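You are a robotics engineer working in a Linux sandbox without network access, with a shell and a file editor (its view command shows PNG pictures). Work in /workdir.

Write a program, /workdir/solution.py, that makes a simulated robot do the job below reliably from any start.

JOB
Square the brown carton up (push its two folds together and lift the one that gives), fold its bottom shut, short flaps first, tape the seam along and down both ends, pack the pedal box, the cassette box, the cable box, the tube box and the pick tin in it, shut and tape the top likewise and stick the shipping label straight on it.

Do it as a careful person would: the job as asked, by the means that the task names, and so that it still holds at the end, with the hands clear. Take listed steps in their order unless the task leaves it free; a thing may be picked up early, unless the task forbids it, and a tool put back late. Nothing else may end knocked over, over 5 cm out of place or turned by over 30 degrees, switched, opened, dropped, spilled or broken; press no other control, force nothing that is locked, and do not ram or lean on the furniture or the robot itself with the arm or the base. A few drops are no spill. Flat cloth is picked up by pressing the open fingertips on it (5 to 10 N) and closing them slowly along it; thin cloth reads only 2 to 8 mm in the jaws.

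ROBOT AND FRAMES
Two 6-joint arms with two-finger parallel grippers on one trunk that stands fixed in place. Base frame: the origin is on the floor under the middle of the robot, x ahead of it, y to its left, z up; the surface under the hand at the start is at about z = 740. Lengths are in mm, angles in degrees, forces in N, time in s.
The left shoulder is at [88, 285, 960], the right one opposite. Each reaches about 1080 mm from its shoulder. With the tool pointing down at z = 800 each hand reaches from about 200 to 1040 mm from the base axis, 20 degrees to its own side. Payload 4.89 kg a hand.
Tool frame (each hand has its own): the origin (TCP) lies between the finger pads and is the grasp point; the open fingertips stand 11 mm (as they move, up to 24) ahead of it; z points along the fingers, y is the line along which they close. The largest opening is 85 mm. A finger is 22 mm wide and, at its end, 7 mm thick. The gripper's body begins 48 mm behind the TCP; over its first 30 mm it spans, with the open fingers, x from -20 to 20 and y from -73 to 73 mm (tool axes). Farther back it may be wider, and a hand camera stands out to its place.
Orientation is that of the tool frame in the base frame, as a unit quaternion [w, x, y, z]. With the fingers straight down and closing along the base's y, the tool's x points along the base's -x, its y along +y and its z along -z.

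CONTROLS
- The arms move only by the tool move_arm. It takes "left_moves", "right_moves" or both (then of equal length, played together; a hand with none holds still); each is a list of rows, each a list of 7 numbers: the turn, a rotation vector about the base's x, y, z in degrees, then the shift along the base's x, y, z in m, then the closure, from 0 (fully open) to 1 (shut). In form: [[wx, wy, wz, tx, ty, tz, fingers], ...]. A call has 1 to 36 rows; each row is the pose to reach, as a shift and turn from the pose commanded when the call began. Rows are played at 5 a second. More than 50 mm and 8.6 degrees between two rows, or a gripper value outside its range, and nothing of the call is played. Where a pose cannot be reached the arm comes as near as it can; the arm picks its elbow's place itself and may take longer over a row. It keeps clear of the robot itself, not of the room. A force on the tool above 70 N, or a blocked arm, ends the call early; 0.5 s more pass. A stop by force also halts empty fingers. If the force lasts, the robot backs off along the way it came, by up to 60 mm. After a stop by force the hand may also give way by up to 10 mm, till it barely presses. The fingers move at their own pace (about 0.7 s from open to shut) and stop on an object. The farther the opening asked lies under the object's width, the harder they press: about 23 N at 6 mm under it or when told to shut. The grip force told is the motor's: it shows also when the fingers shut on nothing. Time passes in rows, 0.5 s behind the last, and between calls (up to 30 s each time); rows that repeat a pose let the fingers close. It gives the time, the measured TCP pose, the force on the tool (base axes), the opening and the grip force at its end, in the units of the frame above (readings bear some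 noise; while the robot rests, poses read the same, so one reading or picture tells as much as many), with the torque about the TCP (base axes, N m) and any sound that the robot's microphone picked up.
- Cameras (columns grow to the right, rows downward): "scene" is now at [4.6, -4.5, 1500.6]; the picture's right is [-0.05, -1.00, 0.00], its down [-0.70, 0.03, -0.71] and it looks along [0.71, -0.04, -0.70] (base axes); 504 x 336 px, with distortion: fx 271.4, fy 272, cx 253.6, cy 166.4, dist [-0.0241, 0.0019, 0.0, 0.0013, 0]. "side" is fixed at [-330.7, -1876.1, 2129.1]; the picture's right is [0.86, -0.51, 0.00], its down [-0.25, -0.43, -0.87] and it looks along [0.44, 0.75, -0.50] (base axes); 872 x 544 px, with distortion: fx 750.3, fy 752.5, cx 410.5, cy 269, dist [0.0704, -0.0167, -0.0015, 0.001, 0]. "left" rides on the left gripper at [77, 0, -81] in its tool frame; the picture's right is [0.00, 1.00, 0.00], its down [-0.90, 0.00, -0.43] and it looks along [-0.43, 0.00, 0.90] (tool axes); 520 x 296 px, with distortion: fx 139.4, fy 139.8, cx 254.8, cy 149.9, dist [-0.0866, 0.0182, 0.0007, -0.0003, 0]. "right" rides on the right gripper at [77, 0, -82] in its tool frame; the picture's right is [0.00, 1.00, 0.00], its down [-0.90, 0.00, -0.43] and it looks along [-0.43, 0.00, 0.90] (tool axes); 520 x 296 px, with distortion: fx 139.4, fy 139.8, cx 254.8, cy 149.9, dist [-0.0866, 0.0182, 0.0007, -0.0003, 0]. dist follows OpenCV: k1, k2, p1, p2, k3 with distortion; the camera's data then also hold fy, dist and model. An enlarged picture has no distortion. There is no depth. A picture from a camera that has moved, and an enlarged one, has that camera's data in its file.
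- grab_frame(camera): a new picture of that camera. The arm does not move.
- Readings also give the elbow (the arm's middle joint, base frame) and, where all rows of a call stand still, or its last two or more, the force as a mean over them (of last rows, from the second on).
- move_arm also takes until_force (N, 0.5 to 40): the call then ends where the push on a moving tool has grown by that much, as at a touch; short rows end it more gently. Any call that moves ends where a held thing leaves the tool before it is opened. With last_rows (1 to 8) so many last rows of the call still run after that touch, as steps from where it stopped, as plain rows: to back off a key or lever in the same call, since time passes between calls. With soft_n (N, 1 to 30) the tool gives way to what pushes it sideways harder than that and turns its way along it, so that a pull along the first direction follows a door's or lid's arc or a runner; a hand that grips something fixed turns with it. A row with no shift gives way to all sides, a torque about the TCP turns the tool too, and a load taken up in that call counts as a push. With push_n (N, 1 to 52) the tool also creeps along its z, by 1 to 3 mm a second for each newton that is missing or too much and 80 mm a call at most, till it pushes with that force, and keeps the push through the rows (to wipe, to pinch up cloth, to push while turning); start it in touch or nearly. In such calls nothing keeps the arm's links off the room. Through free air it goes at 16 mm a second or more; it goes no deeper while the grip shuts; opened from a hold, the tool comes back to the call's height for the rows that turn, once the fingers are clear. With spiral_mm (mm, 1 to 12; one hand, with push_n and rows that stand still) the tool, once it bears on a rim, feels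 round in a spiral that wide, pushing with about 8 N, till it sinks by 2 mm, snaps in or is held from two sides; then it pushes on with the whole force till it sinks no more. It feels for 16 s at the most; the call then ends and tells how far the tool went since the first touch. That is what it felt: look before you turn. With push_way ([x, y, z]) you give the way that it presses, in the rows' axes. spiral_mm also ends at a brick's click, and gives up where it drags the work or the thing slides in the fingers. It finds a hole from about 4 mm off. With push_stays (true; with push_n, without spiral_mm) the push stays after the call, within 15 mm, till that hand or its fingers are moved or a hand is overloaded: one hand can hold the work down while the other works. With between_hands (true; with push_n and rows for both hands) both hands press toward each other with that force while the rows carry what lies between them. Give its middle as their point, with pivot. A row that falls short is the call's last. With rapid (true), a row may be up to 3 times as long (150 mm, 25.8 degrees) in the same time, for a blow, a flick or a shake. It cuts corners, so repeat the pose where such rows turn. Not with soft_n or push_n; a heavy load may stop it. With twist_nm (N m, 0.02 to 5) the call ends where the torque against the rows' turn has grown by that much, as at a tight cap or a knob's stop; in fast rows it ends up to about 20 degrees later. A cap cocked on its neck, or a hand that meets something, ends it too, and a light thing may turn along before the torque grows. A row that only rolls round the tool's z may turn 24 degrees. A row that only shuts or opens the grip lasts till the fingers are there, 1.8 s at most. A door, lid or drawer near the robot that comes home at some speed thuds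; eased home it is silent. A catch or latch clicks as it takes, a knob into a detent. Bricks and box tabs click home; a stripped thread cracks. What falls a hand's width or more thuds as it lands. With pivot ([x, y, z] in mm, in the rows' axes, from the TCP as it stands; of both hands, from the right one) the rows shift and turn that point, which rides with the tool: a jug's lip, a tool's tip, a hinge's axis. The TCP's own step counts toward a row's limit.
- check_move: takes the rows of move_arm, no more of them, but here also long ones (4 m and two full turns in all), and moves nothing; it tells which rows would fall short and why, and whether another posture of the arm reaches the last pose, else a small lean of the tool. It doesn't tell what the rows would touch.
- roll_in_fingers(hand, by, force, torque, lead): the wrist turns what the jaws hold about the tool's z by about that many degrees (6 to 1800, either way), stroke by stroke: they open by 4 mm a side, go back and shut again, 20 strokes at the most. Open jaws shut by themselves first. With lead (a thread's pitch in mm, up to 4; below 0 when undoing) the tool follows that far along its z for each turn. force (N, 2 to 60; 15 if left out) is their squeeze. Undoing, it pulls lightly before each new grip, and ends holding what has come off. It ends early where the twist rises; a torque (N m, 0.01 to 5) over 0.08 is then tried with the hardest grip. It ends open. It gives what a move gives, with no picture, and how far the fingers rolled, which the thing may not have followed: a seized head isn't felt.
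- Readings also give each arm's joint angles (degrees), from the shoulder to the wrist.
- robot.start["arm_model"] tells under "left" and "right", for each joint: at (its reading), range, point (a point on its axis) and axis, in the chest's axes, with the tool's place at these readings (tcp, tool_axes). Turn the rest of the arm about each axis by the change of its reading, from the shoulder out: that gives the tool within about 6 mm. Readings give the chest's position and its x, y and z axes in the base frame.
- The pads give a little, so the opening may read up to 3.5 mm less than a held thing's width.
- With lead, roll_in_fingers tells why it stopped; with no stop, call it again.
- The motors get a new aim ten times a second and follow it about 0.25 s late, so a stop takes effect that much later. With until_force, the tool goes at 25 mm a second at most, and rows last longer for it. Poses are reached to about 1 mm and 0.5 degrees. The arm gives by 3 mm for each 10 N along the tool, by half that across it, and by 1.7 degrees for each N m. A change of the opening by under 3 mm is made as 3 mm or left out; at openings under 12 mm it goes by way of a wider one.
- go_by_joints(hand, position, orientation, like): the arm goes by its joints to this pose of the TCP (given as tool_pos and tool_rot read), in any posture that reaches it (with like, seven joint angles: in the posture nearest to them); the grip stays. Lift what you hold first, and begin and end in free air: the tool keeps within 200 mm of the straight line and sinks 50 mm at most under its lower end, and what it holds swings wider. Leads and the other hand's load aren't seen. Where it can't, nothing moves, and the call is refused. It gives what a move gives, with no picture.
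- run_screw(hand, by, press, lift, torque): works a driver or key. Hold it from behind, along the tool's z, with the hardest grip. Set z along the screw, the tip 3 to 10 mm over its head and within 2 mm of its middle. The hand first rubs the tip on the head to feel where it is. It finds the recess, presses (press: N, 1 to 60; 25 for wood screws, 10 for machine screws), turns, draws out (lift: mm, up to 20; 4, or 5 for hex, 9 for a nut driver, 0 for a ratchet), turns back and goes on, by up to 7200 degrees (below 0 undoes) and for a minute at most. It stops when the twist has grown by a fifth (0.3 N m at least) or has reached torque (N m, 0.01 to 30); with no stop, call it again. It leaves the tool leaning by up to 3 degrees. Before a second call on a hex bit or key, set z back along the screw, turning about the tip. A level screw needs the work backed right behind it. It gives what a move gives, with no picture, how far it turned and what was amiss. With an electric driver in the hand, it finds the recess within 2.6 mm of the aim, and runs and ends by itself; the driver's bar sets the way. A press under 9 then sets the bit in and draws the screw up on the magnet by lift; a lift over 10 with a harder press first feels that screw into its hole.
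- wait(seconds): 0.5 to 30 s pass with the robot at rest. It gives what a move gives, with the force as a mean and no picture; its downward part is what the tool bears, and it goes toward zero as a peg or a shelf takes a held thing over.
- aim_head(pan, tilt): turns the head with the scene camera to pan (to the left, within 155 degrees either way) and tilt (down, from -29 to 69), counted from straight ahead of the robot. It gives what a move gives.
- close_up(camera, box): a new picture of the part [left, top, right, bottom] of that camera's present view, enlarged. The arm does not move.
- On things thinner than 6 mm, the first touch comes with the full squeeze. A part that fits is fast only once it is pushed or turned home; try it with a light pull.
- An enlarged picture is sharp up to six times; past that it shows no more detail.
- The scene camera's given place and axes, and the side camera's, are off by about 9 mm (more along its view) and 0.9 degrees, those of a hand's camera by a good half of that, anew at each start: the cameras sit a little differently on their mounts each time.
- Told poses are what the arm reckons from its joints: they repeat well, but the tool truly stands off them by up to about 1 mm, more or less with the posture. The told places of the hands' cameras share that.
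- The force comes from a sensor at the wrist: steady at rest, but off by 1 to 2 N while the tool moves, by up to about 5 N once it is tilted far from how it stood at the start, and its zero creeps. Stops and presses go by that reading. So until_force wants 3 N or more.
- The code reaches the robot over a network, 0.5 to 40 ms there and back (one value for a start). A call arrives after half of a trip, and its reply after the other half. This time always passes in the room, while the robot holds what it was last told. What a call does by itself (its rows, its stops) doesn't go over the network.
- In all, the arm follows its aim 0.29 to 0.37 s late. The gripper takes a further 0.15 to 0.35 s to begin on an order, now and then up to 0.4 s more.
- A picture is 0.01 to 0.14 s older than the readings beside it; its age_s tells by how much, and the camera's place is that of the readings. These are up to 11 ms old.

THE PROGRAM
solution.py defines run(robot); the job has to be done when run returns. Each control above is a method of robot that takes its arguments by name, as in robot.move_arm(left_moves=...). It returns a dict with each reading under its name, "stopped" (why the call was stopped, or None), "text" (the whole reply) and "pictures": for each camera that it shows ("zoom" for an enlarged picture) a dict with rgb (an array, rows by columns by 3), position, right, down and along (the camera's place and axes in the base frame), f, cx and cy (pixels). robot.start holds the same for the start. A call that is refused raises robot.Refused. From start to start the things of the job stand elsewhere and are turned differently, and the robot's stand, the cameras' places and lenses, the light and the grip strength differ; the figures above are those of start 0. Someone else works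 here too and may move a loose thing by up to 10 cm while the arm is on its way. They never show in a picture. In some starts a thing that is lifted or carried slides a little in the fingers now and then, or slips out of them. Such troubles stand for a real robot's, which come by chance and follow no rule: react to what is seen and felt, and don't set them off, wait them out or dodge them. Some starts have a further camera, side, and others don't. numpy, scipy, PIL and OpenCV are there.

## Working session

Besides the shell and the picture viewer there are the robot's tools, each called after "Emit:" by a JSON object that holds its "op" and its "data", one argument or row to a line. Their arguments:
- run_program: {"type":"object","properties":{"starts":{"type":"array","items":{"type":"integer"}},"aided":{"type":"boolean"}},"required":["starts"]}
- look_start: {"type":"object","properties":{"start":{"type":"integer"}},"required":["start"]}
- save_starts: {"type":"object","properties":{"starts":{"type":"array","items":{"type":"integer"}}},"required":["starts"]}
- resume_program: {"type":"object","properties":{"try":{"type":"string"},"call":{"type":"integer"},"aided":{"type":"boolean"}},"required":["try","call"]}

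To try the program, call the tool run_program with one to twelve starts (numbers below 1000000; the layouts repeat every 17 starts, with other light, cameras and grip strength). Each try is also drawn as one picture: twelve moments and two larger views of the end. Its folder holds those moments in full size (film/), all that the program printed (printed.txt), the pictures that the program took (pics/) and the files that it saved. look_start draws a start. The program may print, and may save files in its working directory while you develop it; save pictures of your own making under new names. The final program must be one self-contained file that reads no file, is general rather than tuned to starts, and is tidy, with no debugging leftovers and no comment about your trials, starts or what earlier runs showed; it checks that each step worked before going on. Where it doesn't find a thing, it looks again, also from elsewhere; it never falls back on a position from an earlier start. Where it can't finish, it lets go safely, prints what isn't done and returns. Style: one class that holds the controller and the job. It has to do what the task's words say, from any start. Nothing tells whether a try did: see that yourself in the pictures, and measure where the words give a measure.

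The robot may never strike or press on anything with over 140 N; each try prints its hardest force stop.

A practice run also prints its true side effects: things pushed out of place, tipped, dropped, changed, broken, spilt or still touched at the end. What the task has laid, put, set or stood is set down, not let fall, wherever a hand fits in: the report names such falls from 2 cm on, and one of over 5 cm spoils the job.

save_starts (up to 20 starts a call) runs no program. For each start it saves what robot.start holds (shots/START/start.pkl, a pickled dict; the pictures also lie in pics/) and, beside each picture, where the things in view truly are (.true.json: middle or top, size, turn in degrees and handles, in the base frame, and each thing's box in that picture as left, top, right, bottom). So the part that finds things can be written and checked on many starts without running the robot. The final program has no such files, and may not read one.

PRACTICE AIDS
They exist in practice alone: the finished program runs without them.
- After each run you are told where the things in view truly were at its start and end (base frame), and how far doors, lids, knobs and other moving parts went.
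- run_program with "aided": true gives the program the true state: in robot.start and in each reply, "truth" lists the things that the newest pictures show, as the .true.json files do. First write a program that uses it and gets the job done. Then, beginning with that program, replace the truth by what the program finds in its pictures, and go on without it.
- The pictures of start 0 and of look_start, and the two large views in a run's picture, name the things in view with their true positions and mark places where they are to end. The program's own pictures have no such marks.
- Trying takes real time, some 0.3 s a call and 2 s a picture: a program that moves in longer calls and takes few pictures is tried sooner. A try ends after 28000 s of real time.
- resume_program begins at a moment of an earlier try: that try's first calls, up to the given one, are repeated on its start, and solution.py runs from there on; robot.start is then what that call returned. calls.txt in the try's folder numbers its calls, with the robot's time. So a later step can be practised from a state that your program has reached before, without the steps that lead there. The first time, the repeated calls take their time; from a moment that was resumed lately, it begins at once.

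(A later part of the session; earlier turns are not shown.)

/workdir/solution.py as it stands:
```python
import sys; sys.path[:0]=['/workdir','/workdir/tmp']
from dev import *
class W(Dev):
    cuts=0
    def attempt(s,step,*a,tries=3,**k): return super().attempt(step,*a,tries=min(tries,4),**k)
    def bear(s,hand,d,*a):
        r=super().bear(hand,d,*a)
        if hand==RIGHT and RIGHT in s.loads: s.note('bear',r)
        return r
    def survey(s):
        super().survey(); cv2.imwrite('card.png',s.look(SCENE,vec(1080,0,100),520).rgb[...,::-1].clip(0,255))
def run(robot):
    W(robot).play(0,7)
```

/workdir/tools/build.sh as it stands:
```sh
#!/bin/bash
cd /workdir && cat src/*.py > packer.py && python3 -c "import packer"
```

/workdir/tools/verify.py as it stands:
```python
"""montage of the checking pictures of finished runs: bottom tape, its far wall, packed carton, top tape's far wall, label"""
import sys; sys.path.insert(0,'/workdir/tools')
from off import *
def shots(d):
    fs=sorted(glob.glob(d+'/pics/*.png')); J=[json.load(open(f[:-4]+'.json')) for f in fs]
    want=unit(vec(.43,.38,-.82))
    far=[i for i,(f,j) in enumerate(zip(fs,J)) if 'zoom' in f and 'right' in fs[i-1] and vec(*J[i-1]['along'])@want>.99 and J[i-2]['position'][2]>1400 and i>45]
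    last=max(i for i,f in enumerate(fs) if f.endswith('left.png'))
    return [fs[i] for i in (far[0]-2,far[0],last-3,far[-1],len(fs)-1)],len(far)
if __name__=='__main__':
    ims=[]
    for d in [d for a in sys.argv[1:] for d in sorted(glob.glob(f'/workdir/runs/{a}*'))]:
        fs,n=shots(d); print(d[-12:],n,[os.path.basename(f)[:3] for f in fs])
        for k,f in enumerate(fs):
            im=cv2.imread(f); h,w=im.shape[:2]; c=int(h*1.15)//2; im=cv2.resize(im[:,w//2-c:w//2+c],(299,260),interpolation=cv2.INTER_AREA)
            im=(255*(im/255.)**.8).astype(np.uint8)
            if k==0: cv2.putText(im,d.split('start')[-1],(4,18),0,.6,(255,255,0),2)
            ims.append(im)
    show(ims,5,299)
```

```bash
cd /workdir && cat packer.py | sed -n 1,420p
```

```text
"""Erect, tape, pack and label a carton with two arms.

Lengths are in mm, angles in degrees and forces in N. Heights count from the table top. The carton's
own frame has its origin on the table under its middle, x across the carton (away from the robot)
and y along its seam.
"""
import re
from collections import namedtuple
from contextlib import suppress
from functools import cache
from itertools import combinations, permutations, product

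import cv2
import numpy as np
from scipy.ndimage import distance_transform_edt, map_coordinates
from scipy.optimize import least_squares
from scipy.spatial.transform import Rotation

X, Y, Z = np.eye(3)
ENDS = np.array([Y, -Y])
LEFT, RIGHT, SCENE = "left", "right", "scene"
FLAT, CARTON, GUN, LABEL = "flat carton", "carton", "tape gun", "label"
SIDE = {LEFT: 1, RIGHT: -1}
SHOULDER = {LEFT: np.array([60.0, 420.0, 0.0]), RIGHT: np.array([60.0, -420.0, 0.0])}
WRIST_BACK, WRIST_ASIDE = 242.0, 134.0  # the wrist, from the TCP and from the arm's plane
OPEN, SHUT = 85.0, 0.0
TRAVEL = 300.0  # the height at which the hands pass over everything
MIDDLE = np.array([730.0, 0.0, 0.0])  # of the part of the table that the arms reach

TRAY_FLOOR, LABEL_LEVEL, LABEL_SIZE, FEEDER_SIZE = 4.0, 75.0, (160.0, 70.0, 0.0), (170.0, 125.0, 80.0)

HALF_LENGTH, HALF_WIDTH, CARD, FLAP = 114.0, 78.0, 4.0, 75.0
FLAT_HALF_LENGTH, FLAT_HALF_WIDTH, SLOT_PLACE = 184.0, 126.0, 36.0
BESIDE_FOLD = FLAT_HALF_LENGTH + 6  # where the fingers come down to push its folds
LYING, BOTTOM_UP, UPRIGHT = 78.0, 126.0, 52.5  # heights of the walls' middle
HINGE, LID = 47.0, 53.0  # the short flaps' hinges and the shut top, over the walls' middle
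INNER_FLOOR, HEADROOM, OVER_FLAPS = 6.0, 96.0, 205.0  # heights in and over the upright carton
SPLAY = 38.0  # how far its near long flap stays bent outward
LOW_PITCH = -48.0  # of the hands before a quarter turn; any lower, and the wrists would touch the items
WORK_YAW = 50.0  # the carton's heading at which both arms reach all of its faces

# The tape gun's frame: origin in the handle, x toward the nose, z up as it lies on the table.
GUN_LEVEL = 29.0
GUN_HUB, GUN_ROLLER = np.array([123.0, 27.0, 28.0]), np.array([233.0, -33.0, 0.0])
GUN_ROLL, GUN_HANDLE = np.array([129.0, 27.0, 0.0]), ((128, 19, 29), (9, 0, 0))
GUN_PLATE = np.array([(54, -18, -28), (54, 37, -28), (160, 37, -28), (238, -33, -28), (230, -41, -28)])

# Ranges of hue, each with its least saturation, once the wood is balanced to WOOD.
WOOD = np.array([182.0, 145.0, 103.0])
COLOURS = {"purple": [(245, 310, 0.2)], "teal": [(150, 205, 0.2)], "red": [(335, 369, 0.42)],
           "orange": [(9, 21, 0.5), (21, 31, 0.68)], "yellow": [(38, 44, 0.55), (44, 66, 0.3)]}
# The same for faces that are lit or glare: a range of hue and the least chroma.
LIT_COLOURS = {"purple": (240, 310, 30), "teal": (150, 205, 30), "red": (335, 369, 40), "orange": (9, 26.5, 70),
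               "yellow": (44, 66, 50)}

Item = namedtuple("Item", "name colour size depth")  # depth: how far the fingers reach down its sides
ITEMS = [Item("pedal box", "purple", (110, 55, 40), 26), Item("cassette box", "teal", (112, 36, 72), 25),
         Item("cable box", "orange", (90, 50, 30), 18), Item("tube box", "red", (85, 36, 36), 14),
         Item("pick tin", "yellow", (57, 40, 22), 15)]

Pose = namedtuple("Pose", "p R opening", defaults=(None, None, None))  # None: stays as it is
Place = namedtuple("Place", "p yaw")
Box = namedtuple("Box", "p R size")
Grasp = namedtuple("Grasp", "size grip")  # an item's size as it lies, and the hand's pose over the middle of its base
Found = namedtuple("Found", "place fit")
Sight = namedtuple("Sight", "spot span least_fit hand first")  # how to look for a thing, and at which y first
Load = namedtuple("Load", "name rest")  # a thing in the fingers, and the hand's pose that sets it back
Hold = namedtuple("Hold", "x y yaw level pitch gap")  # the carton between the two hands
View = namedtuple("View", "rgb origin axes f centre")


# ---------------------------------------------------------------------------------------- geometry

def vec(*values):
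    return np.array(values, float)


def sin(angle):
    return np.sin(np.radians(angle))


def cos(angle):
    return np.cos(np.radians(angle))


def wrap(angle, period=360):
    return (angle + period / 2) % period - period / 2


def rot(axis, angle):
    return Rotation.from_rotvec(axis * np.radians(angle)).as_matrix()


def heading_of(vector):
    return np.degrees(np.arctan2(vector[1], vector[0]))


def unit(vector):
    return vector / np.linalg.norm(vector)


def rotvec(R):
    return np.degrees(Rotation.from_matrix(R).as_rotvec())


def turned(vector):
    return Rotation.from_rotvec(np.radians(vector)).as_matrix()


def down(yaw=0.0):
    """Fingers straight down; at yaw 0 they close along y and the camera is on the robot's side."""
    return rot(Z, yaw) @ np.diag([-1.0, 1.0, -1.0])


def at(place, points):
    """Points of a thing's own frame in the base frame."""
    return place.p + np.asarray(points, float) @ rot(Z, place.yaw).T


def shifted(pose, shift):
    return pose._replace(p=pose.p + shift)


def placed(frame, pose):
    """A pose given in a thing's own frame, in the base frame."""
    if frame is None:
        return pose
    return Pose(None if pose.p is None else at(frame, pose.p),
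                None if pose.R is None else rot(Z, frame.yaw) @ pose.R, pose.opening)


def completed(pose, before):
    return Pose(*(old if new is None else new for new, old in zip(pose, before)))


def distance(a, b):
    return np.linalg.norm(a.p - b.p)


def angle_between(a, b):
    return np.linalg.norm(rotvec(b.R @ a.R.T))


def between(a, b, share):
    return Pose(a.p + (b.p - a.p) * share, turned(rotvec(b.R @ a.R.T) * share) @ a.R,
                a.opening + (b.opening - a.opening) * share)


def same_place(a, b):
    return distance(a, b) < 7 and abs(wrap(a.yaw - b.yaw, 180)) < 4


def reachable(hand, point, height, R=np.eye(3)):
    """A point at this height over another, drawn toward the shoulder as far as a hand turned so needs it."""
    away = (point - R[:, 2] * WRIST_BACK - SHOULDER[hand]) * vec(1, 1, 0)
    return vec(*point[:2], height) - away * max(0.0, 1 - (980 - 0.6 * height) / np.linalg.norm(away))


def search_areas(first):
    """Points all over the table, beginning at some y."""
    offsets = [vec(x, y, 0) for x in (0, -120, 120) for y in range(-500, 501, 250)]
    return [MIDDLE + offset for offset in sorted(offsets, key=lambda offset: np.linalg.norm(offset - Y * first))]


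def tip_reach(opening):
    """How far the fingertips stand ahead of the TCP."""
    return np.sqrt(57.5 ** 2 - (opening / 2 - 5.7) ** 2) - 33


def tips_at(point, R, opening=0.0, offset=(0.0, 0.0)):
    """The pose with the middle of the fingertips, or a spot beside it, at a point."""
    return Pose(point - R @ vec(*offset, tip_reach(opening)), R, opening)


def touching(point, normal, R, opening=0.0):
    """The pose whose foremost fingertip corner lies in the plane through the point."""
    foremost = 11 * abs(normal @ R[:, 0]) + (opening / 2 + 7) * abs(normal @ R[:, 1])
    return tips_at(point - normal * foremost, R, opening)


def block(size, middle=(0, 0, 0)):
    return np.array(list(product((-0.5, 0.5), repeat=3))) * size + middle


def line(start, end, spacing=4.0):
    start, end = vec(*start), vec(*end)
    return np.linspace(start, end, max(2, int(np.linalg.norm(end - start) / spacing)))


def outline(half_x, half_y, spacing):
    corners = [(half_x, half_y, 0), (-half_x, half_y, 0), (-half_x, -half_y, 0), (half_x, -half_y, 0)]
    return np.vstack([line(corners[i - 1], corners[i], spacing) for i in range(4)])


def ring(radius):
    return np.array([(radius * cos(angle), radius * sin(angle), 0) for angle in range(0, 360, 6)])


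def climb(score, start, steps, halvings=4):
    """The nearest peak of a score, by a pattern search."""
    best, steps = vec(*start), vec(*steps)
    top = score(best)
    for _ in range(halvings + 1):
        for _ in range(30):
            trials = [best + sign * step for step in np.diag(steps) for sign in (1, -1)]
            scores = [score(trial) for trial in trials]
            if max(scores) <= top:
                break
            best, top = trials[int(np.argmax(scores))], max(scores)
        steps = steps / 2
    return best, top


# ------------------------------------------------------------------ poses in the carton's own frame

def on_fold(hand, y, z, lean=15.0):
    """Shut fingers that lean outward, with their inner edge at a fold of the flat carton."""
    return tips_at(vec(0, SIDE[hand] * y, z), rot(X, -SIDE[hand] * lean) @ down(), SHUT, (0, -7 * SIDE[hand]))


def on_end_wall(hand, level, pitch, gap):
    """Open fingertips on an end wall; at pitch 0 the hand comes from above, at -90 from the robot."""
    R = rot(Y, pitch) @ rot(X, -30 * SIDE[hand]) @ down(-90 * SIDE[hand])
    return tips_at(vec(0, SIDE[hand] * gap, level), R, OPEN, (-11, 0))


def holding(hand, hold):
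    """A hand's pose in a hold on the carton, in the base frame."""
    return placed(Place(vec(hold.x, hold.y, 0), hold.yaw), on_end_wall(hand, hold.level, hold.pitch, hold.gap))


def on_flap(hinge, outward, angle, radius):
    """A point on the outer face of a flap that is folded in by an angle, and the way into that face."""
    inward = -outward * cos(angle) - Z * sin(angle)
    return hinge + (Z * cos(angle) - outward * sin(angle)) * radius - inward * CARD, inward


def rolling_on_flap(hinge, outward, angle, radius, R, opening, depth):
    """Fingertips that roll on a flap from one corner to the other as it folds, and so do not drag the carton."""
    point, inward = on_flap(hinge, outward, angle, radius)
    along = Z * cos(angle) - outward * sin(angle)
    roll = 11 * np.sign(R[:, 2] @ along) * (1 - abs(R[:, 2] @ inward))
    return touching(point - along * roll + inward * depth, inward, R, opening)


def on_seam(top, height, opening=40):
    """Two fingertips, one on each long flap."""
    return tips_at(vec(0, 40, top + height), rot(X, -25) @ down(-90), opening, (11, 0))


def beside_seam(top, height):
    """Spread fingers on the far long flap, clear of the tape gun's way."""
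    return touching(vec(52, 45, top + height), -Z, rot(Z, 20) @ rot(Y, 55) @ down(), 65)


def gun_grip(slide=(0, 0, 0, 0)):
    """The hand on the tape gun's handle, in the gun's frame; pitched so that the handle bears on the palm.

    The gun may have slid between the pads, by a shift of its hub and a pitch about it.
    """
    x, _, z, pitch = slide
    return Pose(GUN_HUB + rot(Y, -pitch) @ (vec(45 - x, 0, 2 - z) - GUN_HUB), rot(Y, -48 - pitch) @ down(180))


def wrist_slack(gun):
    """How far the gun points to the right of the arm that takes it; near zero the wrist is at its stop."""
    grip = placed(gun, gun_grip())
    wrist = grip.p - grip.R[:, 2] * WRIST_BACK - SHOULDER[RIGHT]
    return wrap(heading_of(wrist) - np.degrees(np.arcsin(WRIST_ASIDE / np.hypot(*wrist[:2]))) - gun.yaw)


def within_wrist_range(gun):
    """The gun's place, turned about its head as far as the wrist needs it."""
    places = (Place(at(gun, X * 180) - rot(Z, gun.yaw - turn) @ X * 180, gun.yaw - turn) for turn in range(180))
    return next(place for place in places if wrist_slack(place) > 14)


def poking(point):
    """The right hand's shut fingers on a point, leaning away from the arm as far as it needs to reach there."""
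    outward = (point - SHOULDER[RIGHT]) * vec(1, 1, 0)
    lean = np.interp(np.linalg.norm(outward), (800, 1050), (0, 45))
    return touching(point, -Z, rot(Z, heading_of(outward)) @ rot(Y, -lean) @ down(90))


def swinging_way(gun, goal, lean, facing):
    """Poses that take the fallen gun by its handle's end, so that it hangs nose down, and lay it down upright."""
    flipped, end = gun.R[2, 2] < 0, gun.p - gun.R[:, 0] * 26 - Z * 4
    first, last = (wrap(yaw + facing - 20) + 20 - facing for yaw in (heading_of(gun.R[:, 0]), goal.yaw + 180 * flipped))

    def astride(point, yaw, back):
        return tips_at(point, rot(Z, yaw) @ rot(Y, -back) @ down(facing), 22)._replace(opening=8)

    def aloft(point, yaw, back, height=370):
        pose = astride(point, yaw, back)
        return pose._replace(p=reachable(RIGHT, pose.p, height, pose.R))

    def laying(angle):
        back = min(1, angle / 65) * 38 - 48 if flipped else 48
        return astride(at(goal, (-25 + 285 * (1 - cos(angle)), 0, 268 * sin(angle) + 2)), last, back)

    ahead = rot(Z, first) @ X
    return [astride(end, first, lean), aloft(end + ahead * 25, first, lean, 150),
            aloft(end + ahead * 70, first, lean, 270), aloft(vec(end[0], min(end[1], -250), 0), first, lean),
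            aloft(goal.p, first, 48),
            *(aloft(goal.p, yaw, 22) for yaw in np.linspace(first, last, 5)),
            shifted(laying(65), rot(Z, goal.yaw) @ vec(-60, 0, 50)), *map(laying, (65, 50, 35, 20, 8, 0))]


def with_roller_at(grip, y, z, lean):
    """The hand that has the gun's roller over the seam, its handle leaning the way that the tape runs."""
    axes = rot(X, -lean) @ np.column_stack([-Z, -Y, -X])
    return Pose(vec(0, y, z) + axes @ (grip.p - GUN_ROLLER), axes @ grip.R)


def carrying_way(grip, gun, carton):
    """Poses that take the gun from over its place, clear of the label's feeder, to the carton's far end."""
    lifted = shifted(placed(gun, grip), Z * 140)._replace(opening=8)
    high, low = (placed(carton, with_roller_at(grip, -190, z, -5))._replace(opening=8) for z in (150, 70))
    return [lifted, between(lifted, high, 0.55), low]


def pinching(heading, pitch):
    """Fingers that point along a heading, pitched down, and close on a level sheet."""
    return rot(Z, heading) @ rot(Y, pitch) @ np.column_stack([Y, Z, X])


# -------------------------------------------------------- items in and around the upright carton

def corners(box):
    return box.p + block(box.size) @ box.R.T


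def gap_to(box, points):
    """How far points are outside a box; below zero inside it."""
    beyond = np.abs((points - box.p) @ box.R) - vec(*box.size) / 2
    return np.linalg.norm(beyond.clip(0), axis=-1) + beyond.max(-1).clip(None, 0)


def is_inside(point):
    return abs(point[0]) < HALF_WIDTH and abs(point[1]) < HALF_LENGTH


def is_packed(box):
    return np.all(np.abs(corners(box)) < (HALF_WIDTH + 2, HALF_LENGTH + 2, HEADROOM + 5))


def carton_walls(inside=True):
    """The walls with their flaps, filled out on the side where the hand is not to be."""
    hinge, level, splayed = UPRIGHT + HINGE + CARD, np.eye(3), rot(Y, -SPLAY)
    wall, end, top, thick = HALF_WIDTH - CARD, HALF_LENGTH - CARD, hinge + FLAP, 60 if inside else CARD
    flap = Box(vec(-wall, 0, hinge) + splayed @ vec(-thick, 0, FLAP) / 2, splayed, (thick, 2 * end, FLAP))
    if not inside:
        return [flap, Box(Z * top / 2, level, (2 * HALF_WIDTH, 2 * HALF_LENGTH, top))]
    return [flap, Box(vec(-wall - thick / 2, 0, hinge / 2), level, (thick, 2 * end, hinge)),
            Box(vec(wall + thick / 2, 0, top / 2), level, (thick, 2 * end, top)),
            *(Box(vec(0, (end + thick / 2) * side, top / 2), level, (2 * wall, thick, top)) for side in (1, -1))]


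@cache
def hand_outline(opening):
    """Points on the fingers, the knuckles, the body and the camera, in the tool's frame."""
    half, tip = opening / 2, tip_reach(opening)
    side = [(half, 0), (half, tip - 1), (half + 7, tip - 1), (half + 13, -22), (0.8 * half + 34, -27), (67, -80)]
    back = [(96, -105), (87, -84), (65, -95), (20, -48), (-20, -48), (-53, -84), (-53, -121)]
    strokes = [[(x, y * sign, z) for y, z in side] for x in (-11, 11) for sign in (1, -1)]
    strokes += [[(x, y, z) for x, z in back] for y in (-20, 20)]
    return np.vstack([line(start, end) for stroke in strokes for start, end in zip(stroke, stroke[1:])])


def hand_gap(pose, obstacles):
    points = pose.p + hand_outline(pose.opening) @ pose.R.T
    return min(points[:, 2].min(), *(gap_to(box, points).min() for box in obstacles))


def grasp_on(size, depth, play, shift=0.0, pitch=0.0):
    """Fingers that reach some depth down an item's sides."""
    grip = tips_at(vec(-shift, 0, size[2] - depth), down() @ rot(Y, pitch), size[1])
    return Grasp(size, grip._replace(opening=min(OPEN, size[1] + play)))


def best_grasp(box, others, heading):
    """The grasp on a box, however it lies, that leaves the hand most room: that room, the grasp and the hand's pose.

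    The wrist turns by 117 degrees to either side of a heading.
    """
    up, options = np.argmax(np.abs(box.R[2])), []
    obstacles = [box, *others, *carton_walls(is_inside(box.p))]
    for (along, across), sign in product(permutations({0, 1, 2} - {up}), (1, -1)):
        y, z = box.R[:, across] * sign, -box.R[:, up] * np.sign(box.R[2, up])
        axes, size = np.column_stack([np.cross(y, z), y, z]), vec(*box.size)[[along, across, up]]
        if size[1] > OPEN - 10 or abs(wrap(heading_of(y) - 90 - heading)) > 117:
            continue
        for pitch, lean, shift, depth, play in product((0, -15, 15, -30, 30), range(-24, 25, 8), (0, -15, 15),
                                                       (14, min(22, size[2] - 6)), (10, 18)):
            grasp, R = grasp_on(size, depth, play, shift, pitch), axes @ rot(Y, pitch) @ rot(X, lean)
            tips = box.p + axes @ vec(shift, depth * sin(-lean) / 2, depth - size[2] / 2)
            pose = tips_at(tips, R, grasp.grip.opening)
            room, slant = hand_gap(pose, obstacles), np.degrees(np.arccos(min(1.0, -R[2, 2])))
            cost = (cramped(room, 5) + cramped(30, slant) + (size[1] - size[0]).clip(0) - depth / 8
                    + np.sum((vec(pitch, lean, shift) / (10, 10, 10)) ** 2))
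            options.append((cost, room, grasp, pose))
    return min(options, key=lambda option: option[0])[1:]


def best_slot(grasp, packed):
    """Where a held item stands lowest and firmly with room for the hand: that room, its box and the hand's pose.

    Near an end wall the hand leans away from it, and the item comes down on its inner edge.
    """
    (length, width, height), obstacles, options = grasp.size, packed + carton_walls(), []
    cells = grid(HALF_WIDTH, HALF_LENGTH, 3).reshape(-1, 3)
    columns = cells + Z * np.arange(0, 120, 2.0)[:, None, None]
    heights = np.max([np.full(len(cells), INNER_FLOOR),
                      *(np.max(columns[..., 2] * (gap_to(box, columns) < 1), 0) for box in packed)], 0)
    for x, y in product((-9, 6, 12), range(-90, 91, 3)):
        offsets = cells[:, :2] - (x, y)
        under = np.all(np.abs(offsets) < (length / 2 + 3, width / 2 + 3), 1)
        on = heights[under].max()
        bearing = offsets[under & (heights > on - 6)]
        footing = min(*bearing.max(0), *-bearing.min(0))
```

View /workdir/runs/107_start90/card.png

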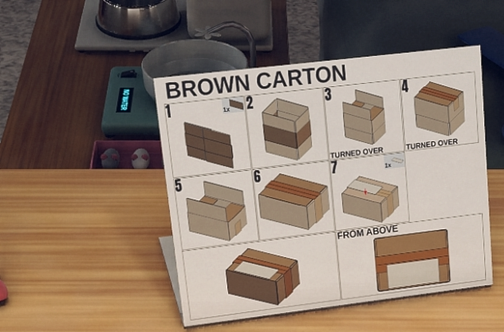

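```bash
cd /workdir && python3 tmp/legs.py 107_start90 107_start91 107_start94 2>&1 | tail; ls runs/107_start90/pics/*.png | tail -30
```

```text
179.0 105.5
179.0 105.5
179.0 105.5
runs/107_start90/pics/404_left.png
runs/107_start90/pics/405_zoom.png
runs/107_start90/pics/408_zoom.png
runs/107_start90/pics/409_zoom.png
runs/107_start90/pics/411_zoom.png
runs/107_start90/pics/417_zoom.png
runs/107_start90/pics/425_left.png
runs/107_start90/pics/426_zoom.png
runs/107_start90/pics/428_left.png
runs/107_start90/pics/429_zoom.png
runs/107_start90/pics/431_left.png
runs/107_start90/pics/432_zoom.png
runs/107_start90/pics/435_zoom.png
runs/107_start90/pics/438_zoom.png
runs/107_start90/pics/442_zoom.png
runs/107_start90/pics/446_zoom.png
runs/107_start90/pics/457_zoom.png
runs/107_start90/pics/458_zoom.png
runs/107_start90/pics/460_zoom.png
runs/107_start90/pics/464_right.png
runs/107_start90/pics/465_zoom.png
runs/107_start90/pics/467_right.png
runs/107_start90/pics/468_zoom.png
runs/107_start90/pics/494_right.png
runs/107_start90/pics/495_zoom.png
runs/107_start90/pics/503_zoom.png
runs/107_start90/pics/504_zoom.png
runs/107_start90/pics/507_right.png
runs/107_start90/pics/508_zoom.png
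runs/107_start90/pics/511_zoom.png
```

View /workdir/tmp/m.png

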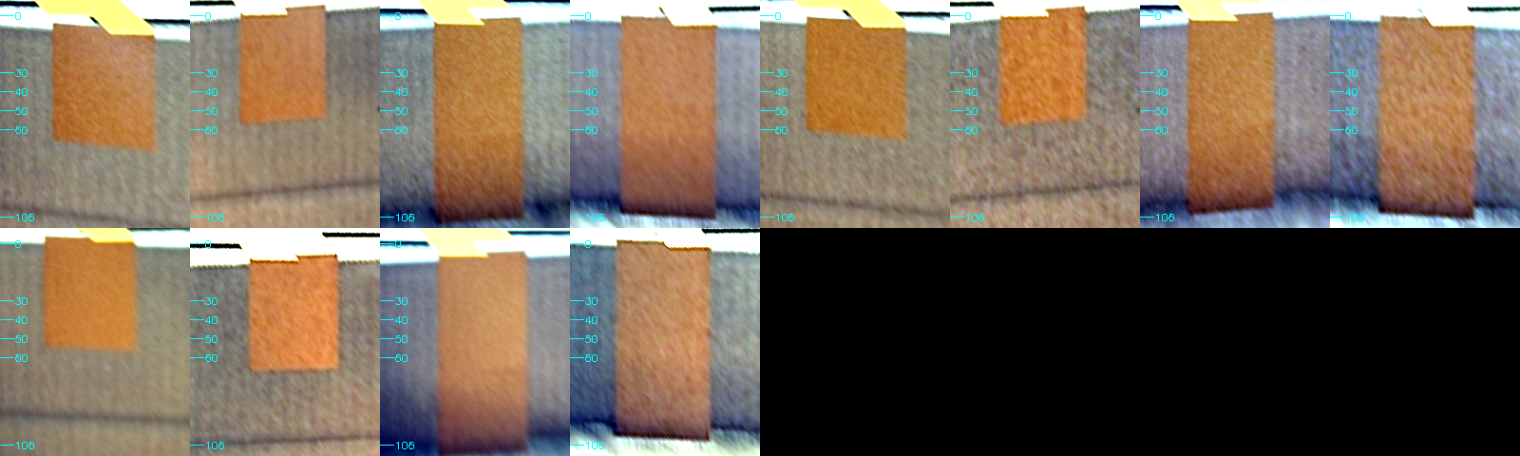

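```bash
cd /workdir && sh tools/build.sh && cp packer.py solution.py && md5sum solution.py && wc -l solution.py && python3 -m pyflakes solution.py 2>&1 | head; python3 -c "import ast;ast.parse(open('solution.py').read())"; diff tmp/solution_099.py solution.py
```

```text
6947df3827b5f110b50c1f4ee5f30f23  solution.py
2026 solution.py
python3.13: No module named pyflakes
718c718
<     starts = sorted((vec(x, 0, z, 0) for x, z in product(range(-30, 31, 3), range(-45, 25, 3))),
---
>     starts = sorted((vec(*shift, 0) for shift in product(range(-30, 70, 3), (-5, 0, 5), range(-60, 25, 3))),
721,722c721,722
<                      for start in starts[:8]), key=lambda result: result[1])
<     return offset * (np.mean(along_groove(sharp, offset) > 0.08) > 0.85)
---
>                      for start in starts[:16]), key=lambda result: result[1])
>     return offset if np.mean(along_groove(sharp, offset) > 0.08) > 0.85 else None
1057,1059c1057,1058
<         rest = self.loads[hand].rest
<         self.go(hand, self.off(hand, Z * np.clip(TRAVEL + 100 - self.aim[hand].p[2], 0, 130)),
<                 Pose(reachable(hand, rest.p, TRAVEL + 30)), Pose(rest.p + Z * 160, rest.R))
---
>         rest, up = self.loads[hand].rest, self.off(hand, Z * np.clip(TRAVEL + 100 - self.aim[hand].p[2], 0, 130))
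>         self.go(hand, up, Pose(reachable(hand, rest.p, max(up.p[2], TRAVEL + 30))), Pose(rest.p + Z * 160, rest.R))
1684c1683
<         """Grip the tape gun and bring it to the carton's far end."""
---
>         """Grip the tape gun and bring it to the carton's far end; gives how it sits in the fingers there."""
1696a1696,1700
>         grip = self.check_grip_on_gun()
>         if angle_between(grip, gun_grip()) > 6 or distance(grip, gun_grip()) > 15:
>             self.lay_gun_down(grip)
>             raise RuntimeError("the tape gun has slid in the fingers")
>         return grip
1698,1701c1702,1703
<     def return_gun(self):
<         grip, carton = self.check_grip_on_gun(), self.places[CARTON]
<         over = (placed(carton, with_roller_at(grip, y, self.height + 70, lean)) for y, lean in ((150, 35), (-140, -5)))
<         self.go(RIGHT, *over, *carrying_way(grip, self.places[GUN], carton)[1::-1], turn=7)
---
>     def lay_gun_down(self, grip, *first):
>         self.go(RIGHT, *first, *carrying_way(grip, self.places[GUN], self.places[CARTON])[1::-1], turn=7)
1703a1706,1721
>     def return_gun(self, grip):
>         """Take the tape gun from the carton's near end back to its place."""
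>         over = (with_roller_at(grip, y, self.height + 70, lean) for y, lean in ((150, 35), (-140, -5)))
>         self.lay_gun_down(grip, *(placed(self.places[CARTON], pose) for pose in over))
> 
>     def break_off_taping(self, grip):
>         """Take the tape gun off the carton wherever it is, high over the loose flaps and back to its place."""
>         carton, (p, R, _), clear = self.places[CARTON], self.aim[RIGHT], self.height + 125
>         roller = p + R @ grip.R.T @ (GUN_ROLLER - grip.p)
>         away = unit((roller - carton.p) * vec(1, 1, 0)) * 30
>         self.go(RIGHT, self.off(RIGHT, away + Z * 15), step=15)
>         self.go(LEFT, self.off(LEFT, vec(30, 60, 60)))
>         self.park(LEFT)
>         self.lay_gun_down(grip, self.off(RIGHT, Z * (clear - 15 - roller[2])),
>                           placed(carton, with_roller_at(grip, -190, clear, -5)))
> 
1706c1724,1727
<         return hub_offset(self.look(RIGHT, hand.p + hand.R @ vec(50, 0, 40), 380), hand)
---
>         offset = hub_offset(self.look(RIGHT, hand.p + hand.R @ vec(50, 0, 40), 380), hand)
>         if offset is None:
>             raise RuntimeError("the tape gun is not seen in the fingers")
>         return offset
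1715,1717c1736,1738
<     def run_tape(self):
<         """One strip: up the far end wall, along the seam and down the near end wall, where it is cut."""
<         carton, top, grip = self.places[CARTON], self.height, self.check_grip_on_gun()
---
>     def run_tape(self, grip):
>         """One strip: from the middle of the far end wall, along the seam, to the middle of the near one."""
>         carton, top = self.places[CARTON], self.height
1725,1727d1745
<         if angle_between(grip, gun_grip()) > 15 or distance(grip, gun_grip()) > 35:
<             raise RuntimeError("the tape gun has slid in the fingers")
< 
1729c1747
<         roll((-145, -53, -5), step=30)
---
>         roll((-145, -45, -5), step=30)
1731c1749
<         roll((-124, -53, -5), step=6)
---
>         roll((-124, -45, -5), step=6)
1752c1770
<         roll((122, -51, 58), step=6)
---
>         roll((122, -45, 58), step=6)
1755c1773
<         roll((122, -51, 50), turn=3)
---
>         roll((122, -45, 50), turn=3)
1758c1776
<             roll((122, -51, lean), turn=1.5)
---
>             roll((122, -45, lean), turn=1.5)
1764c1782
<         roll((150, -48, lean + 3), step=10)
---
>         roll((150, -42, lean + 3), step=10)
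1794,1796c1812,1820
<             self.take_gun()
<             self.run_tape()
<             self.return_gun()
---
>             grip = self.take_gun()
>             try:
>                 self.run_tape(grip)
>                 grip = self.check_grip_on_gun()
>             except RuntimeError:
>                 if RIGHT in self.loads:
>                     self.break_off_taping(grip)
>                 raise
>             self.return_gun(grip)
1804c1828
<         self.attempt(self.lay_strip, tries=6, hands=[RIGHT])
---
>         self.attempt(self.lay_strip, tries=8, hands=[RIGHT])
1920c1944
<             self.attempt(self.pack_item, item, iter([self.pick] + 4 * [self.retrieve]), tries=5)
---
>             self.attempt(self.pack_item, item, iter([self.pick] + 6 * [self.retrieve]), tries=7)
```

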